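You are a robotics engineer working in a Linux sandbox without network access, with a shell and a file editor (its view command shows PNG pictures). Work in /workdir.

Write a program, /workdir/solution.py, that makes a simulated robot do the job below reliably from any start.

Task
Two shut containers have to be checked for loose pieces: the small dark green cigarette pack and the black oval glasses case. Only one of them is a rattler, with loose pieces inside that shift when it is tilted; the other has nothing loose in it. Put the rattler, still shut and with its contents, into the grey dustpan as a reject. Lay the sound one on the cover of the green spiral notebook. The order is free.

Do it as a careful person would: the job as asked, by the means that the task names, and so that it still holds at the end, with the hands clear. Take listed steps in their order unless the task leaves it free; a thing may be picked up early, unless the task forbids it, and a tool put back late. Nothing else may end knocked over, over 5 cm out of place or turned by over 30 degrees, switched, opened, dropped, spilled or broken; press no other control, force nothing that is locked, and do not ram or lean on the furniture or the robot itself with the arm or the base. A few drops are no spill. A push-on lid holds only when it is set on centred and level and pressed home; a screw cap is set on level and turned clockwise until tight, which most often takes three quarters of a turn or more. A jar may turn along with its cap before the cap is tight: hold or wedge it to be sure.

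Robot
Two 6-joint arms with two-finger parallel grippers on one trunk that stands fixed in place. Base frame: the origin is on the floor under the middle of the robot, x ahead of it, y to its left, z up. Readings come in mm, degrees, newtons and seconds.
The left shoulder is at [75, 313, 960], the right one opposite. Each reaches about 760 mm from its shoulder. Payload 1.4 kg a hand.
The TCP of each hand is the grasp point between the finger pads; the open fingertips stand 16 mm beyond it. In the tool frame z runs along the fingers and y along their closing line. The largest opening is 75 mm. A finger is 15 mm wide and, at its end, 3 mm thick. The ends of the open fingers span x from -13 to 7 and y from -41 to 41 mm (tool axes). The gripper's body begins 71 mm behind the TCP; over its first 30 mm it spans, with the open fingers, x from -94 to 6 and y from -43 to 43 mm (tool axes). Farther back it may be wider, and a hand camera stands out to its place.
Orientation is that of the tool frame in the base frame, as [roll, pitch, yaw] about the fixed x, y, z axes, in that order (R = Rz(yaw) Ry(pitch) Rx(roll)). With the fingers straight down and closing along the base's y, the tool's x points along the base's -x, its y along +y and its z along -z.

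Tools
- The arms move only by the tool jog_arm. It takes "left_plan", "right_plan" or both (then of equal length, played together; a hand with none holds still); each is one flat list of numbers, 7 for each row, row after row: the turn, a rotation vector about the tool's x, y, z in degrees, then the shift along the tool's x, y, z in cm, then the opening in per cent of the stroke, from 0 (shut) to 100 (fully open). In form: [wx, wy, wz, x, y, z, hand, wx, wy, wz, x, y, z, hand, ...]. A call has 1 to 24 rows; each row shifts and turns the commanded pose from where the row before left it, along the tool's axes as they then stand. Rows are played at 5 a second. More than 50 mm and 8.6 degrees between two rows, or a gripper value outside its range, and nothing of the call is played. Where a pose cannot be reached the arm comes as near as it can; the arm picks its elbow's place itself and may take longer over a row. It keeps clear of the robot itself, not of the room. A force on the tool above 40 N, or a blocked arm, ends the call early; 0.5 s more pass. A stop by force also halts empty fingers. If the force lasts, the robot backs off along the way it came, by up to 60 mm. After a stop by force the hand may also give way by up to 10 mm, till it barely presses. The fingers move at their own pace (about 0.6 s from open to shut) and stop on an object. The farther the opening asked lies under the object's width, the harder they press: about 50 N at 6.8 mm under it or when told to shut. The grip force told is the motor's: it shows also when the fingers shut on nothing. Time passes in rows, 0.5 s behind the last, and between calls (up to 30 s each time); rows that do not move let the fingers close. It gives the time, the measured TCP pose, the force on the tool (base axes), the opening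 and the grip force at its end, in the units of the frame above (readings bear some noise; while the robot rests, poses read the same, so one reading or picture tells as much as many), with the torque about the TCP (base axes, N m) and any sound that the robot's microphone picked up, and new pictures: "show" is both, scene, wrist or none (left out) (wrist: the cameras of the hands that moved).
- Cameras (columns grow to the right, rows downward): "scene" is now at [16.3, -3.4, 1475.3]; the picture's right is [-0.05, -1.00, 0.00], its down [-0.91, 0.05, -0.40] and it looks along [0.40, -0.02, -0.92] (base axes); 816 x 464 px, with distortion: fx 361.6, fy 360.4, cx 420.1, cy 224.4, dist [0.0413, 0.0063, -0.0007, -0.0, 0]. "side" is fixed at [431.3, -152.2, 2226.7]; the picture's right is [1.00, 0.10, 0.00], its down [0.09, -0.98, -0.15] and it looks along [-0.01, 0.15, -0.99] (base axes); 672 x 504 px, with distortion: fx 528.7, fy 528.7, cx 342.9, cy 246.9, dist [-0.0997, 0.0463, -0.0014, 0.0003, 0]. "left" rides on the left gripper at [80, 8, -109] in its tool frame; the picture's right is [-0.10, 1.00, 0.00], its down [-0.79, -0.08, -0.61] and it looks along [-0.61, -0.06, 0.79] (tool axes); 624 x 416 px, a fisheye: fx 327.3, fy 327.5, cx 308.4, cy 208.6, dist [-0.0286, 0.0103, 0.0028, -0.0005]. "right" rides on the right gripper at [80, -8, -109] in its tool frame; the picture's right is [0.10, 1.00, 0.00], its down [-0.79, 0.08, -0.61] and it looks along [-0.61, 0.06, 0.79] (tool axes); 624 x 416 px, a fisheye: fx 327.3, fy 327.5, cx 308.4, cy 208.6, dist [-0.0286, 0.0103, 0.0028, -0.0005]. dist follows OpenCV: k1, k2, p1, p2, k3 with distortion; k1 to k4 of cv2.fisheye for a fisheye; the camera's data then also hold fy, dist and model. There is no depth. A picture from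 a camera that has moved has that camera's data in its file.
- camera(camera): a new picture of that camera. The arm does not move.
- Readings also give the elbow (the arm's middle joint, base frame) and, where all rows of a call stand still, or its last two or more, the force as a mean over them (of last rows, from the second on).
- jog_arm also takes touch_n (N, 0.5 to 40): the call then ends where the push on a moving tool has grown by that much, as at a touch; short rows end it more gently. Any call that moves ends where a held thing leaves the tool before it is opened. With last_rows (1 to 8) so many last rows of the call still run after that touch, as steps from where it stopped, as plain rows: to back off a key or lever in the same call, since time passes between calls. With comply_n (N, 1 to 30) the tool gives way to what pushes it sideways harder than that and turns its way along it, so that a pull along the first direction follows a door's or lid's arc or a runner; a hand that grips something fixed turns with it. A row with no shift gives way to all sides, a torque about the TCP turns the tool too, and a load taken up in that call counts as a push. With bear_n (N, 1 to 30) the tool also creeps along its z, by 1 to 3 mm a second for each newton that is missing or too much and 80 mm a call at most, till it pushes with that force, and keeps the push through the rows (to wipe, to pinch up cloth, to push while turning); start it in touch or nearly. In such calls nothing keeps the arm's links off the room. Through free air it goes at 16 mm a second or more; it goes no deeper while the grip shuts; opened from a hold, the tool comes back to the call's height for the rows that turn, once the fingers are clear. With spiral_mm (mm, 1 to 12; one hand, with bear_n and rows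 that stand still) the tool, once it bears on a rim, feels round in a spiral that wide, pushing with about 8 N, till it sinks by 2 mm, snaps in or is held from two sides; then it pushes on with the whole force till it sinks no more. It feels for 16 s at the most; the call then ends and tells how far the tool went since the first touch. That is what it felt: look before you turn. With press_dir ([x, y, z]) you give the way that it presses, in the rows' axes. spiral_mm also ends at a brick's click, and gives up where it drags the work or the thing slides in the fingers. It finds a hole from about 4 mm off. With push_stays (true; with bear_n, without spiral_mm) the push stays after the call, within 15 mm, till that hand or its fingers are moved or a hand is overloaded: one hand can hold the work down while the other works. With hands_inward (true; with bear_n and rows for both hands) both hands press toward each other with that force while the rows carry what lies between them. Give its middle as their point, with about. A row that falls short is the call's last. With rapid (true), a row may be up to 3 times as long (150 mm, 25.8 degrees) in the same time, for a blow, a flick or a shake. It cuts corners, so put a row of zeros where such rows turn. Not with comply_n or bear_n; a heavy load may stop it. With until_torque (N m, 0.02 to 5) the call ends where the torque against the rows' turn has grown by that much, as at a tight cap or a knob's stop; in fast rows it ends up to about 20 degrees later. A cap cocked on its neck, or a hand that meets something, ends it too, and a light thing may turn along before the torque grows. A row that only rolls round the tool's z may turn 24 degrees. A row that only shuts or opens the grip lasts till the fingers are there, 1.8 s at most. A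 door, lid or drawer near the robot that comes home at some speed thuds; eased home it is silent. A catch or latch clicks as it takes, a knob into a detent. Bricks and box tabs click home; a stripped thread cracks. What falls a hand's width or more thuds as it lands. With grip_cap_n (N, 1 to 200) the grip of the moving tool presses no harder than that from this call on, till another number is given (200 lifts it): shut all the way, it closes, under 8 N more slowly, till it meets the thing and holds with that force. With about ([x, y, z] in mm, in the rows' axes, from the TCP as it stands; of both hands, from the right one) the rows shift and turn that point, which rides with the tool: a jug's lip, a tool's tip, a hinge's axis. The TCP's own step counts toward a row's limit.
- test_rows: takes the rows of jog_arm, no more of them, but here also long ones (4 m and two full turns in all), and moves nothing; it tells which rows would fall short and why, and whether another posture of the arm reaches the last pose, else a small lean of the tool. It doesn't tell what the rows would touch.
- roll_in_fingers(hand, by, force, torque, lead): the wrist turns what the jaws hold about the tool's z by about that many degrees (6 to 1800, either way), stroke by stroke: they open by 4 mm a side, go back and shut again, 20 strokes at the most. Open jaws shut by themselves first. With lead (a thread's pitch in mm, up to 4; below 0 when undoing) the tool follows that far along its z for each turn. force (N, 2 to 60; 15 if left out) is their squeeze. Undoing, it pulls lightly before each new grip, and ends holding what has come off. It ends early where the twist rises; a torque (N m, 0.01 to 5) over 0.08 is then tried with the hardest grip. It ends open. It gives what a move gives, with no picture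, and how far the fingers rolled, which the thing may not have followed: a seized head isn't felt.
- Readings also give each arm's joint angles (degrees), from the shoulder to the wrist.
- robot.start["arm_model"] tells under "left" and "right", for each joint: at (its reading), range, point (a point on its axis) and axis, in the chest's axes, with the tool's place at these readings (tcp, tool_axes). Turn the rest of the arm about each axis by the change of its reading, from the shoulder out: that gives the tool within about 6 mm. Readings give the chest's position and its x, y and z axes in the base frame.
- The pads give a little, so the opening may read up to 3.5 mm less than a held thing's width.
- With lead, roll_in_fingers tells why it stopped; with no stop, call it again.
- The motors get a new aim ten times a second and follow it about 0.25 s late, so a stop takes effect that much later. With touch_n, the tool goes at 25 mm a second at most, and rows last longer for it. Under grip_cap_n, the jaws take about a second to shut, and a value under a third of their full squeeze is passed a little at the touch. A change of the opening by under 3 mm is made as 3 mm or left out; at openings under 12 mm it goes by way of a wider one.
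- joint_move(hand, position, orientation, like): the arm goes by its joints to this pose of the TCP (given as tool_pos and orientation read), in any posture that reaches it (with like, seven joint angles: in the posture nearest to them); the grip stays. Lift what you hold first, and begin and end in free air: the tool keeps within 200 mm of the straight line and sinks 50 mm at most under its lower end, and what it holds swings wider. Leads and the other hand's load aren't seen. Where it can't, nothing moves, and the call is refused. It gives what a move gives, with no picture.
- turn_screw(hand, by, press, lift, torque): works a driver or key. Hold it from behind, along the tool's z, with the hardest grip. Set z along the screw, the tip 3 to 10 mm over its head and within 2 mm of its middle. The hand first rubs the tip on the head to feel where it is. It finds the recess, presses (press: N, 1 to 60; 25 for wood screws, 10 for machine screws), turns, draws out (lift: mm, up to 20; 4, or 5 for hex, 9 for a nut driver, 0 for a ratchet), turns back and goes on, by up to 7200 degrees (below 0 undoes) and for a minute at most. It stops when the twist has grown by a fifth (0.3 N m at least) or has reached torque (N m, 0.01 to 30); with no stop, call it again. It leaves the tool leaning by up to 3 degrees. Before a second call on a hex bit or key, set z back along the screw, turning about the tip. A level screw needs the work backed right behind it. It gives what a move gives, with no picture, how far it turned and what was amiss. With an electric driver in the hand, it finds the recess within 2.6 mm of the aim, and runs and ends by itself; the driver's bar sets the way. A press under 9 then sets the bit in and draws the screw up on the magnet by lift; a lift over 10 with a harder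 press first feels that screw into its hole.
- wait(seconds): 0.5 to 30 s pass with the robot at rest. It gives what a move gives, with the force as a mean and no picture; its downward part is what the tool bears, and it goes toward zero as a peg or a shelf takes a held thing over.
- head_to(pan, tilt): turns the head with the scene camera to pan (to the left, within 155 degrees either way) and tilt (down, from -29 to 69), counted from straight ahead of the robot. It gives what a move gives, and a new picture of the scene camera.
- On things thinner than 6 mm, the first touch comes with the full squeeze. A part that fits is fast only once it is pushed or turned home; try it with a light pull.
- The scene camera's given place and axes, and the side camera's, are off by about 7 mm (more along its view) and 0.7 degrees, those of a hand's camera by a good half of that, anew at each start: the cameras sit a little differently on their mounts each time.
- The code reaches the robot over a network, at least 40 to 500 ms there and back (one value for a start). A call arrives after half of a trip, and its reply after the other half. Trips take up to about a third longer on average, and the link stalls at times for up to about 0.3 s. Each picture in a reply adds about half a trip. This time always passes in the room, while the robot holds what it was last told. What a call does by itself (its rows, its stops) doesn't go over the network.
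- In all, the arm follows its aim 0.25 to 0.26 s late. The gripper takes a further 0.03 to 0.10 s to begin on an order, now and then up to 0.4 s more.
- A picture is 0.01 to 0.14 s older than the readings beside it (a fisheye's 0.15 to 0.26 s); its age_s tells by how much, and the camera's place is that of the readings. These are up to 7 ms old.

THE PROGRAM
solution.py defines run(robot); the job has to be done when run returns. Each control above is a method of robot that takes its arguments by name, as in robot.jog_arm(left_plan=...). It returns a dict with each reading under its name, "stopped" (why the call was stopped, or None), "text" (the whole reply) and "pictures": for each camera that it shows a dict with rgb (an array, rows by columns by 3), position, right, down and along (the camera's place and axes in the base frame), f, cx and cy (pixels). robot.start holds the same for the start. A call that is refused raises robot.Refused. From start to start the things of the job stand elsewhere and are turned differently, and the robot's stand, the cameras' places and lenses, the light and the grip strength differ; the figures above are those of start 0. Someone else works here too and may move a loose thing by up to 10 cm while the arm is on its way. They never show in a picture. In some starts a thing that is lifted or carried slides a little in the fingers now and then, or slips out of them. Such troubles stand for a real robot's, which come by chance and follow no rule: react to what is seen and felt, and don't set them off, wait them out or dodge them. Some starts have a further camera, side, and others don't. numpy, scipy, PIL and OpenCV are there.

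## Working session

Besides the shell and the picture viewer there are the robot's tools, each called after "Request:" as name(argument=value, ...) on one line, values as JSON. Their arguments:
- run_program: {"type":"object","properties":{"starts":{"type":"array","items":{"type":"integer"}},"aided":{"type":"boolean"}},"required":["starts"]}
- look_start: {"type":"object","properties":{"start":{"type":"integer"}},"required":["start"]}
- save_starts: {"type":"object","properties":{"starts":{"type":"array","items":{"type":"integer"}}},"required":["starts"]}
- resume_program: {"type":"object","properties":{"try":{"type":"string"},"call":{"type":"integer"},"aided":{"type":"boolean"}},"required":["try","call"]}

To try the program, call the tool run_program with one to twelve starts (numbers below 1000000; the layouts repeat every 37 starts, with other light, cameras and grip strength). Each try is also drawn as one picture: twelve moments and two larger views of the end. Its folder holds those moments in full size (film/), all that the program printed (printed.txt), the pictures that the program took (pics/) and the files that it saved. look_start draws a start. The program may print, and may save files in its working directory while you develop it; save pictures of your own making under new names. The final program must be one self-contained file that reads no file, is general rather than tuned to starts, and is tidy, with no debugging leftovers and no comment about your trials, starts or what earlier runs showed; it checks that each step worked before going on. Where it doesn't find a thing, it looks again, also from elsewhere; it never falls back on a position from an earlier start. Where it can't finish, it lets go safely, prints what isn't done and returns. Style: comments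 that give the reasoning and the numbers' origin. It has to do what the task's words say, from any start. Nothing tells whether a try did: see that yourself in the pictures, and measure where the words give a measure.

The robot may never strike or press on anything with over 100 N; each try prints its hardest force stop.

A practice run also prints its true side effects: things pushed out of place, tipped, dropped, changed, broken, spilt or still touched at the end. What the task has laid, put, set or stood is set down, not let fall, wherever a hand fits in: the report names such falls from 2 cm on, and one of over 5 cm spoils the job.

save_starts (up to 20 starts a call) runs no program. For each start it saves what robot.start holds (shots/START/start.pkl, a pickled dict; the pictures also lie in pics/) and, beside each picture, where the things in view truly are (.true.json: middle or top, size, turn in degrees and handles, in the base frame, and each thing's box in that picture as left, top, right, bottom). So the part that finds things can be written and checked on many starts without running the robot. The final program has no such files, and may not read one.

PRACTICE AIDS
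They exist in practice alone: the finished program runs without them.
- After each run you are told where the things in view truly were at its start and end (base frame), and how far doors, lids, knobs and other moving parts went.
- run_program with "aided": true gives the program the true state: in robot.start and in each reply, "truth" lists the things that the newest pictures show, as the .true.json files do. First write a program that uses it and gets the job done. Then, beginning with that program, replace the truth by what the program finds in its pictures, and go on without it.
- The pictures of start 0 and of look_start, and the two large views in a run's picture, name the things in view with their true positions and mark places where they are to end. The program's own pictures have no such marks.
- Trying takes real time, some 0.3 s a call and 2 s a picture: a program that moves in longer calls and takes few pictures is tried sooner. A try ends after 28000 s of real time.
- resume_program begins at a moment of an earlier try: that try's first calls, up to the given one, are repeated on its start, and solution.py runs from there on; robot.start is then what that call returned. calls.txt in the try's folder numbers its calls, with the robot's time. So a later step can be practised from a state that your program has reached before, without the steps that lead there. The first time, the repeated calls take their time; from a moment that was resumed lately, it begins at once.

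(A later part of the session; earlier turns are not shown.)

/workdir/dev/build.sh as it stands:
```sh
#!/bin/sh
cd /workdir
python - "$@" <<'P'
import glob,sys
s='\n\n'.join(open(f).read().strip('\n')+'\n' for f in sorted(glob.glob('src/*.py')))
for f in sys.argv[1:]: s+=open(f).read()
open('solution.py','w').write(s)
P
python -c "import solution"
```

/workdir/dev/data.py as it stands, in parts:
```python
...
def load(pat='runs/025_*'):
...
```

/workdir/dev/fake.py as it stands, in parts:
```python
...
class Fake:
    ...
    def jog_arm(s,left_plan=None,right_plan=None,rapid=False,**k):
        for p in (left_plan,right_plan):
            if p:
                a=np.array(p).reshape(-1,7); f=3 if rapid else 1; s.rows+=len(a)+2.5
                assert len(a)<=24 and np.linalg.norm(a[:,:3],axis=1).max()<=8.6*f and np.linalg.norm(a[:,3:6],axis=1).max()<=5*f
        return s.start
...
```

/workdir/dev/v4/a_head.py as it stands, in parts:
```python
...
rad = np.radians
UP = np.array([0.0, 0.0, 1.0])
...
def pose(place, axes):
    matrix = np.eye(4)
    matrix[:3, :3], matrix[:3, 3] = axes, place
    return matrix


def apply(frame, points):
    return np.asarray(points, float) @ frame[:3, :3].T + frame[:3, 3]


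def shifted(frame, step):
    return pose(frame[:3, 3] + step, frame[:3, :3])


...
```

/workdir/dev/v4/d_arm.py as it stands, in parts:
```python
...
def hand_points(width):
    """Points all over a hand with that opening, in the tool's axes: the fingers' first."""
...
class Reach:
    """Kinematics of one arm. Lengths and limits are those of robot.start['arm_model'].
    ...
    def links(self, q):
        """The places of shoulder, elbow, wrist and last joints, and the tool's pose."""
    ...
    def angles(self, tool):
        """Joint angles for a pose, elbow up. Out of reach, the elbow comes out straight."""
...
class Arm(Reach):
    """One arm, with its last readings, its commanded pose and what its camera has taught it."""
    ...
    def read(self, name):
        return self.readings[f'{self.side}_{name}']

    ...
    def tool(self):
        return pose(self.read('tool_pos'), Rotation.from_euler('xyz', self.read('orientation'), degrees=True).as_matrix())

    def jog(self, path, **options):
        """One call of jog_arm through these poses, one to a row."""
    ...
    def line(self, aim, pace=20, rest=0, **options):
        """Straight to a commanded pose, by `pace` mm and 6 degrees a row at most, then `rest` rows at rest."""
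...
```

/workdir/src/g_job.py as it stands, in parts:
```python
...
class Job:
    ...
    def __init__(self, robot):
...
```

```bash
cd /workdir; ls runs/042_start176 runs/042_start176/film; cat > dev/t40.py <<'EOF'
import sys,pickle,numpy as np
sys.path.insert(0,'/workdir'); import solution as S
from scipy.spatial.transform import Rotation as R
L=pickle.load(open('runs/%s/log.pkl'%sys.argv[1],'rb'))
n=int(sys.argv[2]); e=[x for x in L if x['n']==n][0]; side=e['side']
prev=[x for x in L if x['n']<n and x.get('side')==side][-1]
aim=prev['aim']; arm=S.Reach(side)
print('start',aim[:3,3].round(),np.degrees(arm.angles(aim)).round())
rows=np.array(e['k'][side+'_plan']).reshape(-1,7)
for r in rows:
    aim=aim@S.pose(r[3:6]*10,R.from_rotvec(r[:3],degrees=True).as_matrix())
    P=S.apply(aim,S.hand_points(45))
    print(aim[:3,3].round(),np.degrees(arm.angles(aim)).round(),'lowest',P[:,2].min().round(), 'lean',np.degrees(np.arccos(-aim[2,2])).round())
print(e['r']['text'][:900])
for t in e['r'].get('truth') or []: print(t['name'],t['centre'],t.get('yaw'),t.get('tilt'))
EOF
python3 dev/t40.py 042_start176 48; python3 dev/t40.py 042_start176 49 | tail -32
```

```text
runs/042_start176:
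calls.txt
film
film.png
log.pkl
pics
printed.txt
solution.py
trace.txt

runs/042_start176/film:
00_0s.png
01_13s.png
02_34s.png
03_51s.png
04_69s.png
05_76s.png
06_93s.png
07_117s.png
08_135s.png
09_150s.png
10_172s.png
11_183s.png
start [658. 311. 848.] [ 6. 68. 32. 51. 27. 34.]
[653. 264. 848.] [ 1. 66. 37. 48. 22. 28.] lowest 829.0 lean 36.0
[645. 218. 848.] [-4. 63. 42. 46. 18. 22.] lowest 829.0 lean 34.0
[632. 173. 848.] [-10.  61.  46.  43.  14.  15.] lowest 829.0 lean 33.0
[616. 130. 848.] [-15.  58.  51.  40.   9.   9.] lowest 829.0 lean 32.0
[595.  88. 847.] [-20.  56.  56.  37.   5.   3.] lowest 829.0 lean 32.0
[572.  49. 847.] [-26.  53.  61.  34.   1.  -3.] lowest 829.0 lean 32.0
[545.  13. 847.] [-31.  51.  66.  31.  -4.  -9.] lowest 829.0 lean 33.0
[516. -20. 847.] [-36.  48.  71.  28.  -8. -15.] lowest 829.0 lean 34.0
[485. -50. 847.] [-42.  46.  76.  25. -12. -22.] lowest 828.0 lean 36.0
[451. -76. 847.] [-47.  43.  81.  21. -17. -28.] lowest 828.0 lean 38.0
[451. -76. 847.] [-47.  43.  81.  21. -17. -28.] lowest 828.0 lean 38.0
time_s: 101.6
left_tool_pos: [443.0, -66.9, 827.9]
left_orientation: [-177.9, 35.5, 166.2]
left_contact_force: [-3.4, 4.1, -3.4]
left_moment: [-0.11, -0.03, -0.08]
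left_width: 45.4
left_grasp_force: 12.1
left_joint angles: [46.8, 44.2, 0.0, 82.4, 21.5, 106.6, 27.5]
left_elbow: [200.0, 151.0, 1148.9]
right_tool_pos: [146.2, -567.7, 1002.4]
right_orientation: [-179.8, 1.7, 108.0]
right_contact_force: [-0.3, -0.2, 1.1]
right_moment: [0.03, 0.01, 0.0]
right_width: 75.0
right_grasp_force: 0.1
right_joint angles: [-72.0, 10.2, 0.0, 88.1, 80.0, 90.2, 0.0]
right_elbow: [81.2, -363.9, 1220.0]
left joints allow a turn about the tool's z of: [150.0, -90.0]
chest position: [-0.1, 0.2, 960.0]
chest axes: [[1.0, 0.0, 0.0], [0.0, 1.0, 0.0], [0.0, 0.0, 1.0]]
head pan, tilt: [4.9, 54.9]
cigarette pack [426.0, -57.0, 799.0] 75.0 5
dustpan [382.0, -214.0, 775.0] -81.0 0
glasses case [411.0, 54.0, 776.0] -106.0 15
notebook [468.0, 88.0, 749.0] -89.0 0
cigarette pack lid [386.0, -46.0, 804.0] None None
cover of the yellow paperback book [698.0, -62.0, 775.0] None None
front half of the yellow paperback book [698.0, -62.0, 772.0] None None
yellow paperback book [698.0, -62.0, 765.0] -94.0 0
cover of the blue paperback book [700.0, -65.0, 760.0] None None
front half of the blue paperback book [700.0, -65.0, 756.0] None None
blue paperback book [700.0, -65.0, 747.0] -86.0 0
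index card [640.0, -340.0, 745.0] None None
left_contact_force: [-5.1, 6.6, 1.4]
left_mean force: [-3.35, 4.08, 0.25]
left_moment: [0.0, 0.02, -0.02]
left_width: 45.4
left_grasp_force: 11.9
left_joint angles: [46.6, 42.6, 0.0, 81.1, 21.4, 106.0, 27.6]
left_elbow: [197.3, 156.0, 1154.3]
right_tool_pos: [146.5, -567.6, 1002.4]
right_orientation: [-179.8, 1.7, 108.0]
right_contact_force: [0.1, -1.8, 0.6]
right_mean force: [-0.05, -0.98, 0.33]
right_moment: [0.05, 0.02, 0.0]
right_width: 75.0
right_grasp_force: 0.0
right_joint angles: [-71.9, 10.2, 0.0, 88.1, 80.0, 90.2, 0.0]
right_elbow: [81.2, -363.9, 1220.0]
left joints allow a turn about the tool's z of: [150.0, -90.0]
chest position: [-0.1, 0.2, 960.0]
chest axes: [[1.0, 0.0, 0.0], [0.0, 1.0, 0.0], [0.0, 0.0, 1.0]]
head pan, tilt: [4.9, 54.9]
cigarette pack [454.0, -88.0, 851.0] 74.0 5
dustpan [384.0, -218.0, 775.0] -82.0 0
glasses case [411.0, 54.0, 776.0] -106.0 15
notebook [468.0, 88.0, 749.0] -89.0 0
cigarette pack lid [414.0, -77.0, 852.0] None None
cover of the yellow paperback book [698.0, -62.0, 775.0] None None
front half of the yellow paperback book [698.0, -62.0, 772.0] None None
yellow paperback book [698.0, -62.0, 765.0] -94.0 0
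cover of the blue paperback book [700.0, -65.0, 760.0] None None
front half of the blue paperback book [700.0, -65.0, 756.0] None None
blue paperback book [700.0, -65.0, 747.0] -86.0 0
index card [640.0, -340.0, 745.0] None None
```

```bash
cd /workdir; cat > dev/t41.py <<'EOF'
import sys,pickle,glob,numpy as np
sys.path.insert(0,'/workdir'); import solution as S
from scipy.spatial.transform import Rotation as R
out=[]
for f in sorted(glob.glob('runs/04[12]_*/log.pkl')):
    L=pickle.load(open(f,'rb')); last={}
    for e in L:
        if 'side' not in e: continue
        s=e['side']; p=last.get(s); last[s]=e
        if p is None or not e['k'].get('rapid'): continue
        arm=S.Reach(s); q0,q1=[np.degrees(arm.angles(x['aim'])) for x in (p,e)]
        err=np.array(e['r'][s+'_tool_pos'])-e['aim'][:3,3]
        n=len(e['k'][s+'_plan'])//7
        t=[t for t in e['r'].get('truth') or [] if t['name']==e['load']]
        dz=e['aim'][2,3]-t[0]['centre'][2] if t else np.nan
        out.append((err[2],f.split('/')[1],e['n'],s,n,e['r']['time_s']-p['r']['time_s'],q0.round(),(q1-q0).round(),e['load'],dz,err.round()))
out.sort(key=lambda o:o[0])
for o in out[:14]: print(*o[1:])
print()
for o in sorted([o for o in out if o[9]==o[9]],key=lambda o:-o[9])[:14]: print(*o[1:])
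EOF
python3 dev/t41.py
```

```text
042_start176 48 left 11 3.0 [ 6. 68. 32. 51. 27. 34.] [-53. -25.  48. -30. -43. -62.] cigarette pack 47.520742098455685 [ -8.   9. -19.]
041_start163 72 left 17 4.099999999999994 [-13.  79.  36.   6.  -4.  88.] [ 85. -69.  52.  74.   4. -88.] None nan [ -5.  -2. -16.]
041_start163 68 left 17 4.100000000000023 [-13.  78.  36.   6.  -4.  88.] [ 85. -68.  52.  74.   4. -88.] None nan [ -2.  -2. -14.]
041_start163 60 left 17 4.200000000000017 [-13.  77.  33.  13.  -4.  87.] [ 85. -67.  55.  67.   4. -87.] None nan [ -4.  -5. -14.]
041_start163 64 left 17 4.199999999999989 [-13.  78.  35.   7.  -4.  88.] [ 85. -68.  53.  73.   4. -88.] None nan [ -4.  -3. -13.]
042_start163 127 left 6 2.099999999999966 [-13.  43.  77.  40.  20.  43.] [ -6.  23. -43.  12. -23. -50.] glasses case -34.056193245687496 [ -7.   5. -13.]
041_start163 56 left 17 4.099999999999994 [-13.  78.  35.   7.  -4.  88.] [ 85. -68.  53.  73.   4. -88.] None nan [ -5.  -5. -12.]
041_start168 100 left 8 2.700000000000017 [ 3. 68. 33. 49.  8. 10.] [-36. -36.  65. -26. -23. -40.] cigarette pack 30.415922677637923 [-10.   5. -12.]
041_start153 40 left 8 2.4000000000000057 [-0. 65. 35. 58.  8. 12.] [-31. -26.  48. -15.  10.  28.] cigarette pack 19.128538636664757 [ -6.   6. -11.]
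042_start179 45 left 7 2.1999999999999886 [-1. 66. 33. 58. 10. 19.] [-28. -30.  54. -18.   9.  25.] cigarette pack 24.303494518002253 [ -7.   6. -11.]
041_start167 51 left 10 3.0 [  0.  63.  40.  72. -32. -76.] [-42. -16.  33. -37.  11.  40.] cigarette pack 20.973260868109833 [ -1.   1. -11.]
041_start163 52 left 17 4.199999999999989 [-14.  76.  35.  11.  -4.  87.] [ 86. -66.  53.  69.   4. -87.] None nan [ -5.  -6. -10.]
042_start163 42 left 14 3.6000000000000085 [ -2.  70.  33.  47.  -3. -93.] [ 74. -60.  55.  33.   3.  93.] None nan [ -2.  -2. -10.]
042_start163 34 left 14 3.5 [ -1.  69.  32.  50.  -4. -93.] [ 73. -59.  56.  30.   4.  93.] None nan [-2. -3. -9.]

042_start176 48 left 11 3.0 [ 6. 68. 32. 51. 27. 34.] [-53. -25.  48. -30. -43. -62.] cigarette pack 47.520742098455685 [ -8.   9. -19.]
041_start168 100 left 8 2.700000000000017 [ 3. 68. 33. 49.  8. 10.] [-36. -36.  65. -26. -23. -40.] cigarette pack 30.415922677637923 [-10.   5. -12.]
041_start165 62 right 5 1.9000000000000057 [ 22.  21. 110.  42.  19.  81.] [-11.  -9.   8. -12. -13. -52.] cigarette pack 30.237738358578326 [-0.  0. -3.]
042_start178 158 left 6 2.0 [-30.  37.  86.  43. -24. -57.] [-14.  -2.   3. -11.  10.  31.] cigarette pack 28.1412063588715 [ 2.  2. -6.]
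042_start182 59 left 10 2.799999999999997 [ 7. 59. 47. 36.  0. -1.] [-45. -23.  46. -17. -22. -31.] cigarette pack 25.565268996601162 [-1. -0. -7.]
041_start165 87 right 4 1.6999999999999886 [ 11.  16. 118.  32.  15.  54.] [ -2.  -3.   1.  -3.  -8. -28.] cigarette pack 25.17235629424863 [-3.  1. -4.]
042_start181 65 left 4 1.9000000000000057 [-17.  28.  99.  42.  16.  56.] [-14.  -2.  -0.   7.   2.  16.] cigarette pack 24.81226430567483 [ 0.  3. -3.]
041_start165 61 right 17 4.200000000000003 [ 22.  21. 110.  42.  19.  81.] [0. 0. 0. 0. 0. 0.] cigarette pack 24.705872832453338 [ 0. -0.  1.]
042_start179 45 left 7 2.1999999999999886 [-1. 66. 33. 58. 10. 19.] [-28. -30.  54. -18.   9.  25.] cigarette pack 24.303494518002253 [ -7.   6. -11.]
041_start165 35 left 9 2.700000000000003 [ 6. 65. 38. 44.  6. 11.] [-33. -33.  61. -25.  11.  18.] cigarette pack 24.047598765030443 [-2.  1. -6.]
041_start165 59 right 5 1.8999999999999915 [37. 29. 95. 41. 14. 54.] [-15.  -8.  16.   1.   5.  27.] cigarette pack 23.705872832453338 [-2.  0. -4.]
041_start170 44 left 8 2.4000000000000057 [-1. 61. 44. 38. -5. -8.] [-35. -32.  60. -23. -15. -22.] cigarette pack 22.600000000000023 [ 2.  0. -7.]
042_start172 49 left 8 2.5 [-33.  32.  99.  17.  14.  23.] [-27.  13. -25.  26. -44. -77.] cigarette pack 21.27793285045243 [-1.  1.  0.]
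041_start167 51 left 10 3.0 [  0.  63.  40.  72. -32. -76.] [-42. -16.  33. -37.  11.  40.] cigarette pack 20.973260868109833 [ -1.   1. -11.]
```

View /workdir/runs/042_start176/film/07_117s.png

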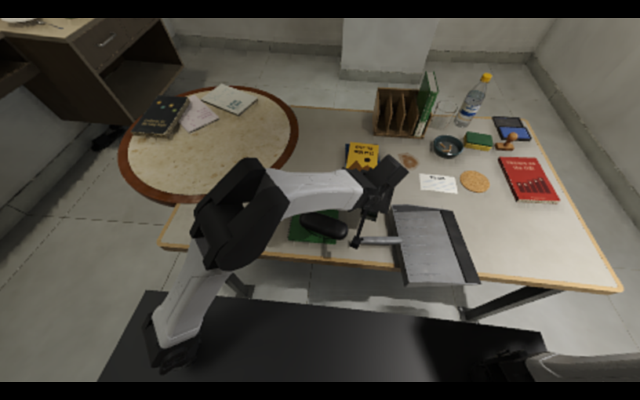

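```bash
cd /workdir; sed -n 44,50p runs/042_start176/calls.txt | cut -c1-150; cat > dev/e22.py <<'EOF'


def run(robot):
    arm = Arm.__new__(Arm); Reach.__init__(arm, 'left'); arm.robot = robot; arm.readings = robot.start
    arm.aim = shifted(arm.tool, np.array([2, -1, 10.])); arm.opening = 0; arm.load = None; arm.sounds = 0
    arm.line(shifted(arm.aim, 60 * UP - np.array([8, 0, 0])), rest=3, show=True)
    q0 = arm.angles(arm.aim); start = arm.aim
    def rep(tag):
        t = [t for t in arm.readings['truth'] if t['name'] == 'cigarette pack'][0]
        q = np.array(arm.read('joint angles'))
        print(tag, 'aim', arm.aim[:3, 3].round(), 'err', (arm.tool[:3, 3] - arm.aim[:3, 3]).round(), 'pack-aim', (np.array(t['centre']) - arm.aim[:3, 3]).round(),
              'dq', np.round([q[1] - np.degrees(arm.angles(arm.aim))[1], q[3] - np.degrees(arm.angles(arm.aim))[2]], 1), 'age', arm.readings['pictures']['left'].get('age_s'), 't', arm.readings['time_s'])
    rep('start')
    dq = rad([-53, -25, 48, -30, -43, -62])
    for name, d, rows in (('176', dq, 10), ('noswivel', dq * [0, 1, 1, 1, 0, 0], 10), ('slow', dq, 20)):
        for part in (0.3, 0.6, 1.0):
            path = []
            for f in np.linspace(0, part, int(rows * part) + 1)[1:]:
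                t = arm.links(q0 + d * f)[1]; path.append(shifted(t, max(start[2, 3] - t[2, 3], 0) * UP))
            arm.jog(path, rapid=True, show='wrist'); rep('%s %.1f' % (name, part))
            arm.jog([path[-1]] * 3, show='wrist'); rep('    rest')
            back = path[-2::-1] + [start] * 3
            arm.jog(back, rapid=True)
EOF
sh dev/build.sh dev/e22.py
```

```text
44 93.2 s jog_arm
45 94.0 s jog_arm
46 97.2 s jog_arm
47 98.6 s jog_arm
48 101.6 s jog_arm
49 106.9 s jog_arm
50 111.2 s jog_arm
```

Request:
resume_program(try="042_start176", call=47, aided=true)

```text
start 176: the program ran to its end; ended at 158 s after 28 calls; force stops 0; side effects: cigarette pack is still touched; picture: runs/043_start176/film.png
truly, at the start (base frame, mm): cigarette pack middle [737.0, 340.0, 753.0], turned 34.0 degrees; dustpan middle [408.0, -186.0, 775.0], turned -94.0 degrees; glasses case middle [385.0, 352.0, 763.0], turned 101.0 degrees; notebook middle [468.0, 88.0, 749.0], turned -90.0 degrees
truly, at the end (base frame, mm): cigarette pack middle [656.0, 306.0, 914.0], turned 54.0 degrees; dustpan middle [408.0, -186.0, 775.0], turned -94.0 degrees; glasses case middle [452.0, 70.0, 776.0], turned 1.0 degrees; notebook middle [468.0, 88.0, 749.0], turned -89.0 degrees; cigarette pack lid middle [622.0, 330.0, 915.0], turned to 0.0 degrees (shut 0.0, open 150.0); cover of the yellow paperback book middle [698.0, -62.0, 775.0], turned to -0.0 degrees (shut 0.0, open 180.0); front half of the yellow paperback book middle [698.0, -62.0, 772.0], turned to -0.0 degrees (shut 0.0, open 180.0); yellow paperback book middle [698.0, -62.0, 765.0], turned -94.0 degrees; cover of the blue paperback book middle [700.0, -65.0, 760.0], turned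 to -0.0 degrees (shut 0.0, open 180.0); front half of the blue paperback book middle [700.0, -65.0, 756.0], turned to -0.0 degrees (shut 0.0, open 180.0); blue paperback book middle [700.0, -65.0, 747.0], turned -86.0 degrees
truly, parts that move: cigarette pack lid turns from 0 (shut) to 150 (open) degrees: -0 at the start, -0 to -0 on the way, 0 at the end; cover of the white paperback book turns from 0 (shut) to 180 (open) degrees: -0 at the start, -0 to -0 on the way, -0 at the end; front half of the white paperback book turns from 0 (shut) to 180 (open) degrees: -0 at the start, -0 to -0 on the way, -0 at the end; cover of the pale pink paperback book turns from 0 (shut) to 180 (open) degrees: -0 at the start, -0 to -0 on the way, -0 at the end; front half of the pale pink paperback book turns from 0 (shut) to 180 (open) degrees: -0 at the start, -0 to -0 on the way, -0 at the end; cover of the yellow paperback book turns from 0 (shut) to 180 (open) degrees: -0 at the start, -0 to -0 on the way, -0 at the end; front half of the yellow paperback book turns from 0 (shut) to 180 (open) degrees: -0 at the start, -0 to -0 on the way, -0 at the end; cover of the blue paperback book turns from 0 (shut) to 180 (open) degrees: -0 at the start, -0 to -0 on the way, -0 at the end
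start aim [650. 311. 908.] err [-3. -0. -8.] pack-aim [-1. -4. -4.] dq [-0.6  2.6] age 0.174 t 100.6
176 0.3 aim [628. 175. 908.] err [ 4. -1.  2.] pack-aim [-26.  -4. -32.] dq [-4.9 10. ] age 0.164 t 101.9
    rest aim [628. 175. 908.] err [-3. -1. -1.] pack-aim [-24.  -5. -34.] dq [-5.2 10.7] age 0.177 t 103.1
176 0.6 aim [577.  47. 908.] err [ 1. -3.  8.] pack-aim [-16.  -2. -16.] dq [-3.8  6.3] age 0.172 t 106.8
    rest aim [577.  47. 908.] err [-3.  0. -4.] pack-aim [ -8.  -6. -18.] dq [-2.8  6.4] age 0.185 t 108.0
176 1.0 aim [464. -91. 908.] err [ 2. -1. -2.] pack-aim [-11.  -1. -20.] dq [-0.8  2.3] age 0.187 t 112.9
    rest aim [464. -91. 908.] err [-1. -0.  1.] pack-aim [  1. -15.   2.] dq [-1.2  2.3] age 0.172 t 114.3
noswivel 0.3 aim [646. 311. 911.] err [1. 2. 3.] pack-aim [ 3. -2. 14.] dq [-5.1  9.6] age 0.176 t 118.5
    rest aim [646. 311. 911.] err [-1.  1.  6.] pack-aim [ 0. -3.  5.] dq [-5.4  9.5] age 0.179 t 119.8
noswivel 0.6 aim [641. 310. 914.] err [1. 0. 4.] pack-aim [-8. -4. -2.] dq [-3.6  6.8] age 0.185 t 123.2
    rest aim [641. 310. 914.] err [-4. -0.  2.] pack-aim [-2. -4.  1.] dq [-4.1  7.5] age 0.164 t 124.5
noswivel 1.0 aim [623. 308. 914.] err [-4. -0. -6.] pack-aim [-18.  -5. -29.] dq [-2.2  5.5] age 0.179 t 129.4
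    rest aim [623. 308. 914.] err [-4. -0. -5.] pack-aim [-0. -3. -4.] dq [-2.2  5.2] age 0.168 t 130.7
slow 0.3 aim [628. 175. 908.] err [ 3. -0. 20.] pack-aim [-1. -7. 10.] dq [-8.4 13.3] age 0.183 t 135.5
    rest aim [628. 175. 908.] err [-3.  0. -2.] pack-aim [-2. -7. -4.] dq [-6.1 12.8] age 0.186 t 136.7
slow 0.6 aim [577.  47. 908.] err [-5.  2. -8.] pack-aim [-14.  -2. -28.] dq [-2.9  7.2] age 0.187 t 142.0
    rest aim [577.  47. 908.] err [-4.  1. -4.] pack-aim [-0. -9. -4.] dq [-2.9  6.6] age 0.166 t 143.2
slow 1.0 aim [464. -91. 908.] err [ -5.   2. -19.] pack-aim [ -2. -12. -20.] dq [0.2 3.6] age 0.171 t 151.2
    rest aim [464. -91. 908.] err [ -4.   2. -18.] pack-aim [ -1. -12. -18.] dq [0.2 3.4] age 0.174 t 152.5
```

```bash
cd /workdir; cat > dev/e22.py <<'EOF'


def run(robot):
    arm = Arm.__new__(Arm); Reach.__init__(arm, 'left'); arm.robot = robot; arm.readings = robot.start
    arm.aim = shifted(arm.tool, np.array([2, -1, 10.])); arm.opening = 0; arm.load = None; arm.sounds = 0
    arm.line(shifted(arm.aim, 60 * UP - np.array([8, 0, 0])), rest=3, show=True)
    q0 = arm.angles(arm.aim); start = arm.aim
    def watch(tag, n=12):
        out = []
        for _ in range(n):
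            r = robot.camera(camera='left'); t = [t for t in r['truth'] if t['name'] == 'cigarette pack'][0]
            out.append((r.get('time_s'), round(r['pictures']['left']['position'][2] - apply(arm.aim, [80, 8, -109])[2]), round(t['centre'][2] - arm.aim[2, 3])))
        print(tag, out)
    watch('start', 4)
    dq = rad([-53, -25, 48, -30, -43, -62])
    for name, d, rows, part in (('176', dq, 10, 0.3), ('176', dq, 10, 1.0)):
        path = []
        for f in np.linspace(0, part, int(rows * part) + 1)[1:]:
            t = arm.links(q0 + d * f)[1]; path.append(shifted(t, max(start[2, 3] - t[2, 3], 0) * UP))
        arm.jog(path, rapid=True); print(arm.readings['time_s'], arm.read('joint angles'), np.degrees(arm.angles(arm.aim)).round(1)); watch('%s %.1f' % (name, part), 20)
        arm.jog([path[-1]]); print(arm.readings['time_s'], arm.read('joint angles'))
        back = path[-2::-1] + [start] * 3
        arm.jog(back, rapid=True); watch('back', 12)
EOF
sh dev/build.sh dev/e22.py
```

```text
(no output)
```

Request:
resume_program(try="042_start176", call=47, aided=true)

```text
start 176: the program ran to its end; ended at 121 s after 75 calls; force stops 0; side effects: cigarette pack is still touched; picture: runs/044_start176/film.png
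truly, at the start (base frame, mm): cigarette pack middle [737.0, 340.0, 753.0], turned 34.0 degrees; dustpan middle [408.0, -186.0, 775.0], turned -94.0 degrees; glasses case middle [385.0, 352.0, 763.0], turned 101.0 degrees; notebook middle [468.0, 88.0, 749.0], turned -90.0 degrees
truly, at the end (base frame, mm): cigarette pack middle [661.0, 308.0, 910.0], turned 54.0 degrees; dustpan middle [408.0, -186.0, 775.0], turned -94.0 degrees; glasses case middle [452.0, 70.0, 776.0], turned 1.0 degrees; notebook middle [468.0, 88.0, 749.0], turned -89.0 degrees; cigarette pack lid middle [627.0, 333.0, 911.0], turned to 0.0 degrees (shut 0.0, open 150.0); cover of the yellow paperback book middle [698.0, -62.0, 775.0], turned to -0.0 degrees (shut 0.0, open 180.0); front half of the yellow paperback book middle [698.0, -62.0, 772.0], turned to -0.0 degrees (shut 0.0, open 180.0); yellow paperback book middle [698.0, -62.0, 765.0], turned -94.0 degrees; cover of the blue paperback book middle [700.0, -65.0, 760.0], turned to -0.0 degrees (shut 0.0, open 180.0); front half of the blue paperback book middle [700.0, -65.0, 756.0], turned to -0.0 degrees (shut 0.0, open 180.0); blue paperback book middle [700.0, -65.0, 747.0], turned -86.0 degrees
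truly, parts that move: cigarette pack lid turns from 0 (shut) to 150 (open) degrees: 0 at the start, 0 to 0 on the way, 0 at the end; cover of the yellow paperback book turns from 0 (shut) to 180 (open) degrees: -0 at the start, -0 to -0 on the way, -0 at the end; front half of the yellow paperback book turns from 0 (shut) to 180 (open) degrees: -0 at the start, -0 to -0 on the way, -0 at the end; cover of the blue paperback book turns from 0 (shut) to 180 (open) degrees: -0 at the start, -0 to -0 on the way, -0 at the end; front half of the blue paperback book turns from 0 (shut) to 180 (open) degrees: -0 at the start, -0 to -0 on the way, -0 at the end
start [(None, -7, -10), (None, -7, -10), (None, -7, -10), (None, -7, -10)]
102.4 [9.8, 59.1, 0.0, 35.6, 54.0, 76.3, -16.1] [-9.7 64.  25.5 61.4 13.7 15.8]
176 0.3 [(None, 0, -24), (None, 4, -24), (None, 4, -26), (None, 5, -30), (None, 6, -32), (None, -3, -40), (None, -5, -40), (None, -5, -36), (None, -5, -32), (None, -4, -28), (None, -5, -24), (None, -5, -18), (None, -4, -14), (None, -5, -10), (None, -3, -4), (None, -3, -4), (None, -3, -4), (None, -3, -4), (None, -3, -4), (None, -3, -4)]
106.1 [9.9, 59.7, 0.0, 34.4, 55.5, 76.3, -15.9]
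back [(None, -19, 14), (None, -16, 22), (None, -13, 32), (None, -13, 34), (None, -12, 32), (None, -13, 26), (None, -13, 20), (None, -13, 16), (None, -13, 12), (None, -13, 6), (None, -13, 2), (None, -13, -2)]
112.3 [47.0, 42.9, 0.0, 66.0, 33.9, 106.7, 27.4] [-46.8  45.7  61.7  38.7 -16.4 -27.6]
176 1.0 [(None, -1, -86), (None, -5, -88), (None, -5, -84), (None, -4, -78), (None, -5, -68), (None, -5, -64), (None, -5, -60), (None, -5, -56), (None, -5, -52), (None, -5, -46), (None, -5, -42), (None, -5, -38), (None, -5, -34), (None, -5, -28), (None, -5, -24), (None, -5, -18), (None, -5, -14), (None, -5, -10), (None, -5, -4), (None, -4, 0)]
116.0 [47.0, 44.2, 0.0, 65.0, 34.6, 106.7, 27.4]
back [(None, -26, 44), (None, -24, 44), (None, -20, 46), (None, -19, 44), (None, -19, 38), (None, -19, 34), (None, -19, 28), (None, -19, 24), (None, -19, 18), (None, -19, 14), (None, -19, 10), (None, -19, 4)]
```

```bash
cd /workdir; cat > dev/e22.py <<'EOF'


def run(robot):
    arm = Arm.__new__(Arm); Reach.__init__(arm, 'left'); arm.robot = robot; arm.readings = robot.start
    arm.aim = shifted(arm.tool, np.array([2, -1, 10.])); arm.opening = 0; arm.load = None; arm.sounds = 0
    arm.line(shifted(arm.aim, 60 * UP - np.array([45, 0, 0])), rest=3)
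    base = arm.aim
    def at(elbow):
        t = shifted(base, np.array([60, 0, 0.]))
        while np.degrees(arm.angles(t)[2]) < elbow: t = shifted(t, np.array([-0.5, 0, 0]))
        return t
    def watch(tag, n=9):
        out = []
        for k in range(n):
            r = robot.jog_arm(left_plan=[0.0] * 7, show='wrist') if k else arm.readings
            t = [t for t in r['truth'] if t['name'] == 'cigarette pack'][0]
            out.append('%.0f/%.0f' % (t['centre'][0] - r['left_tool_pos'][0], t['centre'][2] - r['left_tool_pos'][2]))
        print(tag, 'e%.0f' % r['left_joint angles'][3], 'dt %.2f' % ((r['time_s'] - arm.readings['time_s']) / (n - 1)), *out)
    for e in (32, 38, 45, 55):
        arm.line(at(e), pace=45, show=True); watch('out to %d' % e, 6)
        arm.line(at(85), pace=45, show=True); watch('   in', 5)
EOF
sh dev/build.sh dev/e22.py
```

```text
(no output)
```

Request:
resume_program(try="042_start176", call=47, aided=true)

```text
start 176: the program ran to its end; ended at 140 s after 45 calls; force stops 0; side effects: cigarette pack is still touched; picture: runs/045_start176/film.png
truly, at the start (base frame, mm): cigarette pack middle [737.0, 340.0, 753.0], turned 34.0 degrees; dustpan middle [408.0, -186.0, 775.0], turned -94.0 degrees; glasses case middle [385.0, 352.0, 763.0], turned 101.0 degrees; notebook middle [468.0, 88.0, 749.0], turned -90.0 degrees
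truly, at the end (base frame, mm): cigarette pack middle [541.0, 305.0, 900.0], turned 54.0 degrees; dustpan middle [408.0, -186.0, 775.0], turned -94.0 degrees; glasses case middle [452.0, 70.0, 776.0], turned 1.0 degrees; notebook middle [468.0, 88.0, 749.0], turned -89.0 degrees; cigarette pack lid middle [507.0, 329.0, 903.0], turned to 0.0 degrees (shut 0.0, open 150.0); cover of the yellow paperback book middle [698.0, -62.0, 775.0], turned to -0.0 degrees (shut 0.0, open 180.0); front half of the yellow paperback book middle [698.0, -62.0, 772.0], turned to -0.0 degrees (shut 0.0, open 180.0); yellow paperback book middle [698.0, -62.0, 765.0], turned -94.0 degrees; cover of the blue paperback book middle [700.0, -65.0, 760.0], turned to -0.0 degrees (shut 0.0, open 180.0); front half of the blue paperback book middle [700.0, -65.0, 756.0], turned to -0.0 degrees (shut 0.0, open 180.0); blue paperback book middle [700.0, -65.0, 747.0], turned -86.0 degrees
truly, parts that move: cigarette pack lid turns from 0 (shut) to 150 (open) degrees: 0 at the start, 0 to 0 on the way, 0 at the end; cover of the yellow paperback book turns from 0 (shut) to 180 (open) degrees: -0 at the start, -0 to -0 on the way, -0 at the end; front half of the yellow paperback book turns from 0 (shut) to 180 (open) degrees: -0 at the start, -0 to -0 on the way, -0 at the end; cover of the blue paperback book turns from 0 (shut) to 180 (open) degrees: -0 at the start, -0 to -0 on the way, -0 at the end; front half of the blue paperback book turns from 0 (shut) to 180 (open) degrees: -0 at the start, -0 to -0 on the way, -0 at the end
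out to 32 e37 dt 0.84 12/14 2/-3 2/-3 2/-3 2/-3 2/-3
   in e88 dt 0.82 -19/-29 4/-2 5/-2 5/-2 5/-2
out to 38 e42 dt 0.84 14/17 3/-2 3/-2 3/-2 3/-3 3/-3
   in e88 dt 0.85 -9/-16 5/-2 5/-2 5/-2 5/-2
out to 45 e48 dt 0.86 12/10 3/-2 4/-2 4/-2 4/-2 4/-1
   in e88 dt 0.85 -4/-12 5/-2 5/-2 5/-2 4/-2
out to 55 e58 dt 0.84 4/-0 4/-1 4/-1 4/-2 4/-2 4/-2
   in e87 dt 0.85 5/-2 5/-2 5/-2 5/-2 5/-2
```

```bash
cd /workdir; cat runs/045_start176/printed.txt
```

```text
out to 32 e37 dt 0.84 12/14 2/-3 2/-3 2/-3 2/-3 2/-3
   in e88 dt 0.82 -19/-29 4/-2 5/-2 5/-2 5/-2
out to 38 e42 dt 0.84 14/17 3/-2 3/-2 3/-2 3/-3 3/-3
   in e88 dt 0.85 -9/-16 5/-2 5/-2 5/-2 5/-2
out to 45 e48 dt 0.86 12/10 3/-2 4/-2 4/-2 4/-2 4/-1
   in e88 dt 0.85 -4/-12 5/-2 5/-2 5/-2 4/-2
out to 55 e58 dt 0.84 4/-0 4/-1 4/-1 4/-2 4/-2 4/-2
   in e87 dt 0.85 5/-2 5/-2 5/-2 5/-2 5/-2
```

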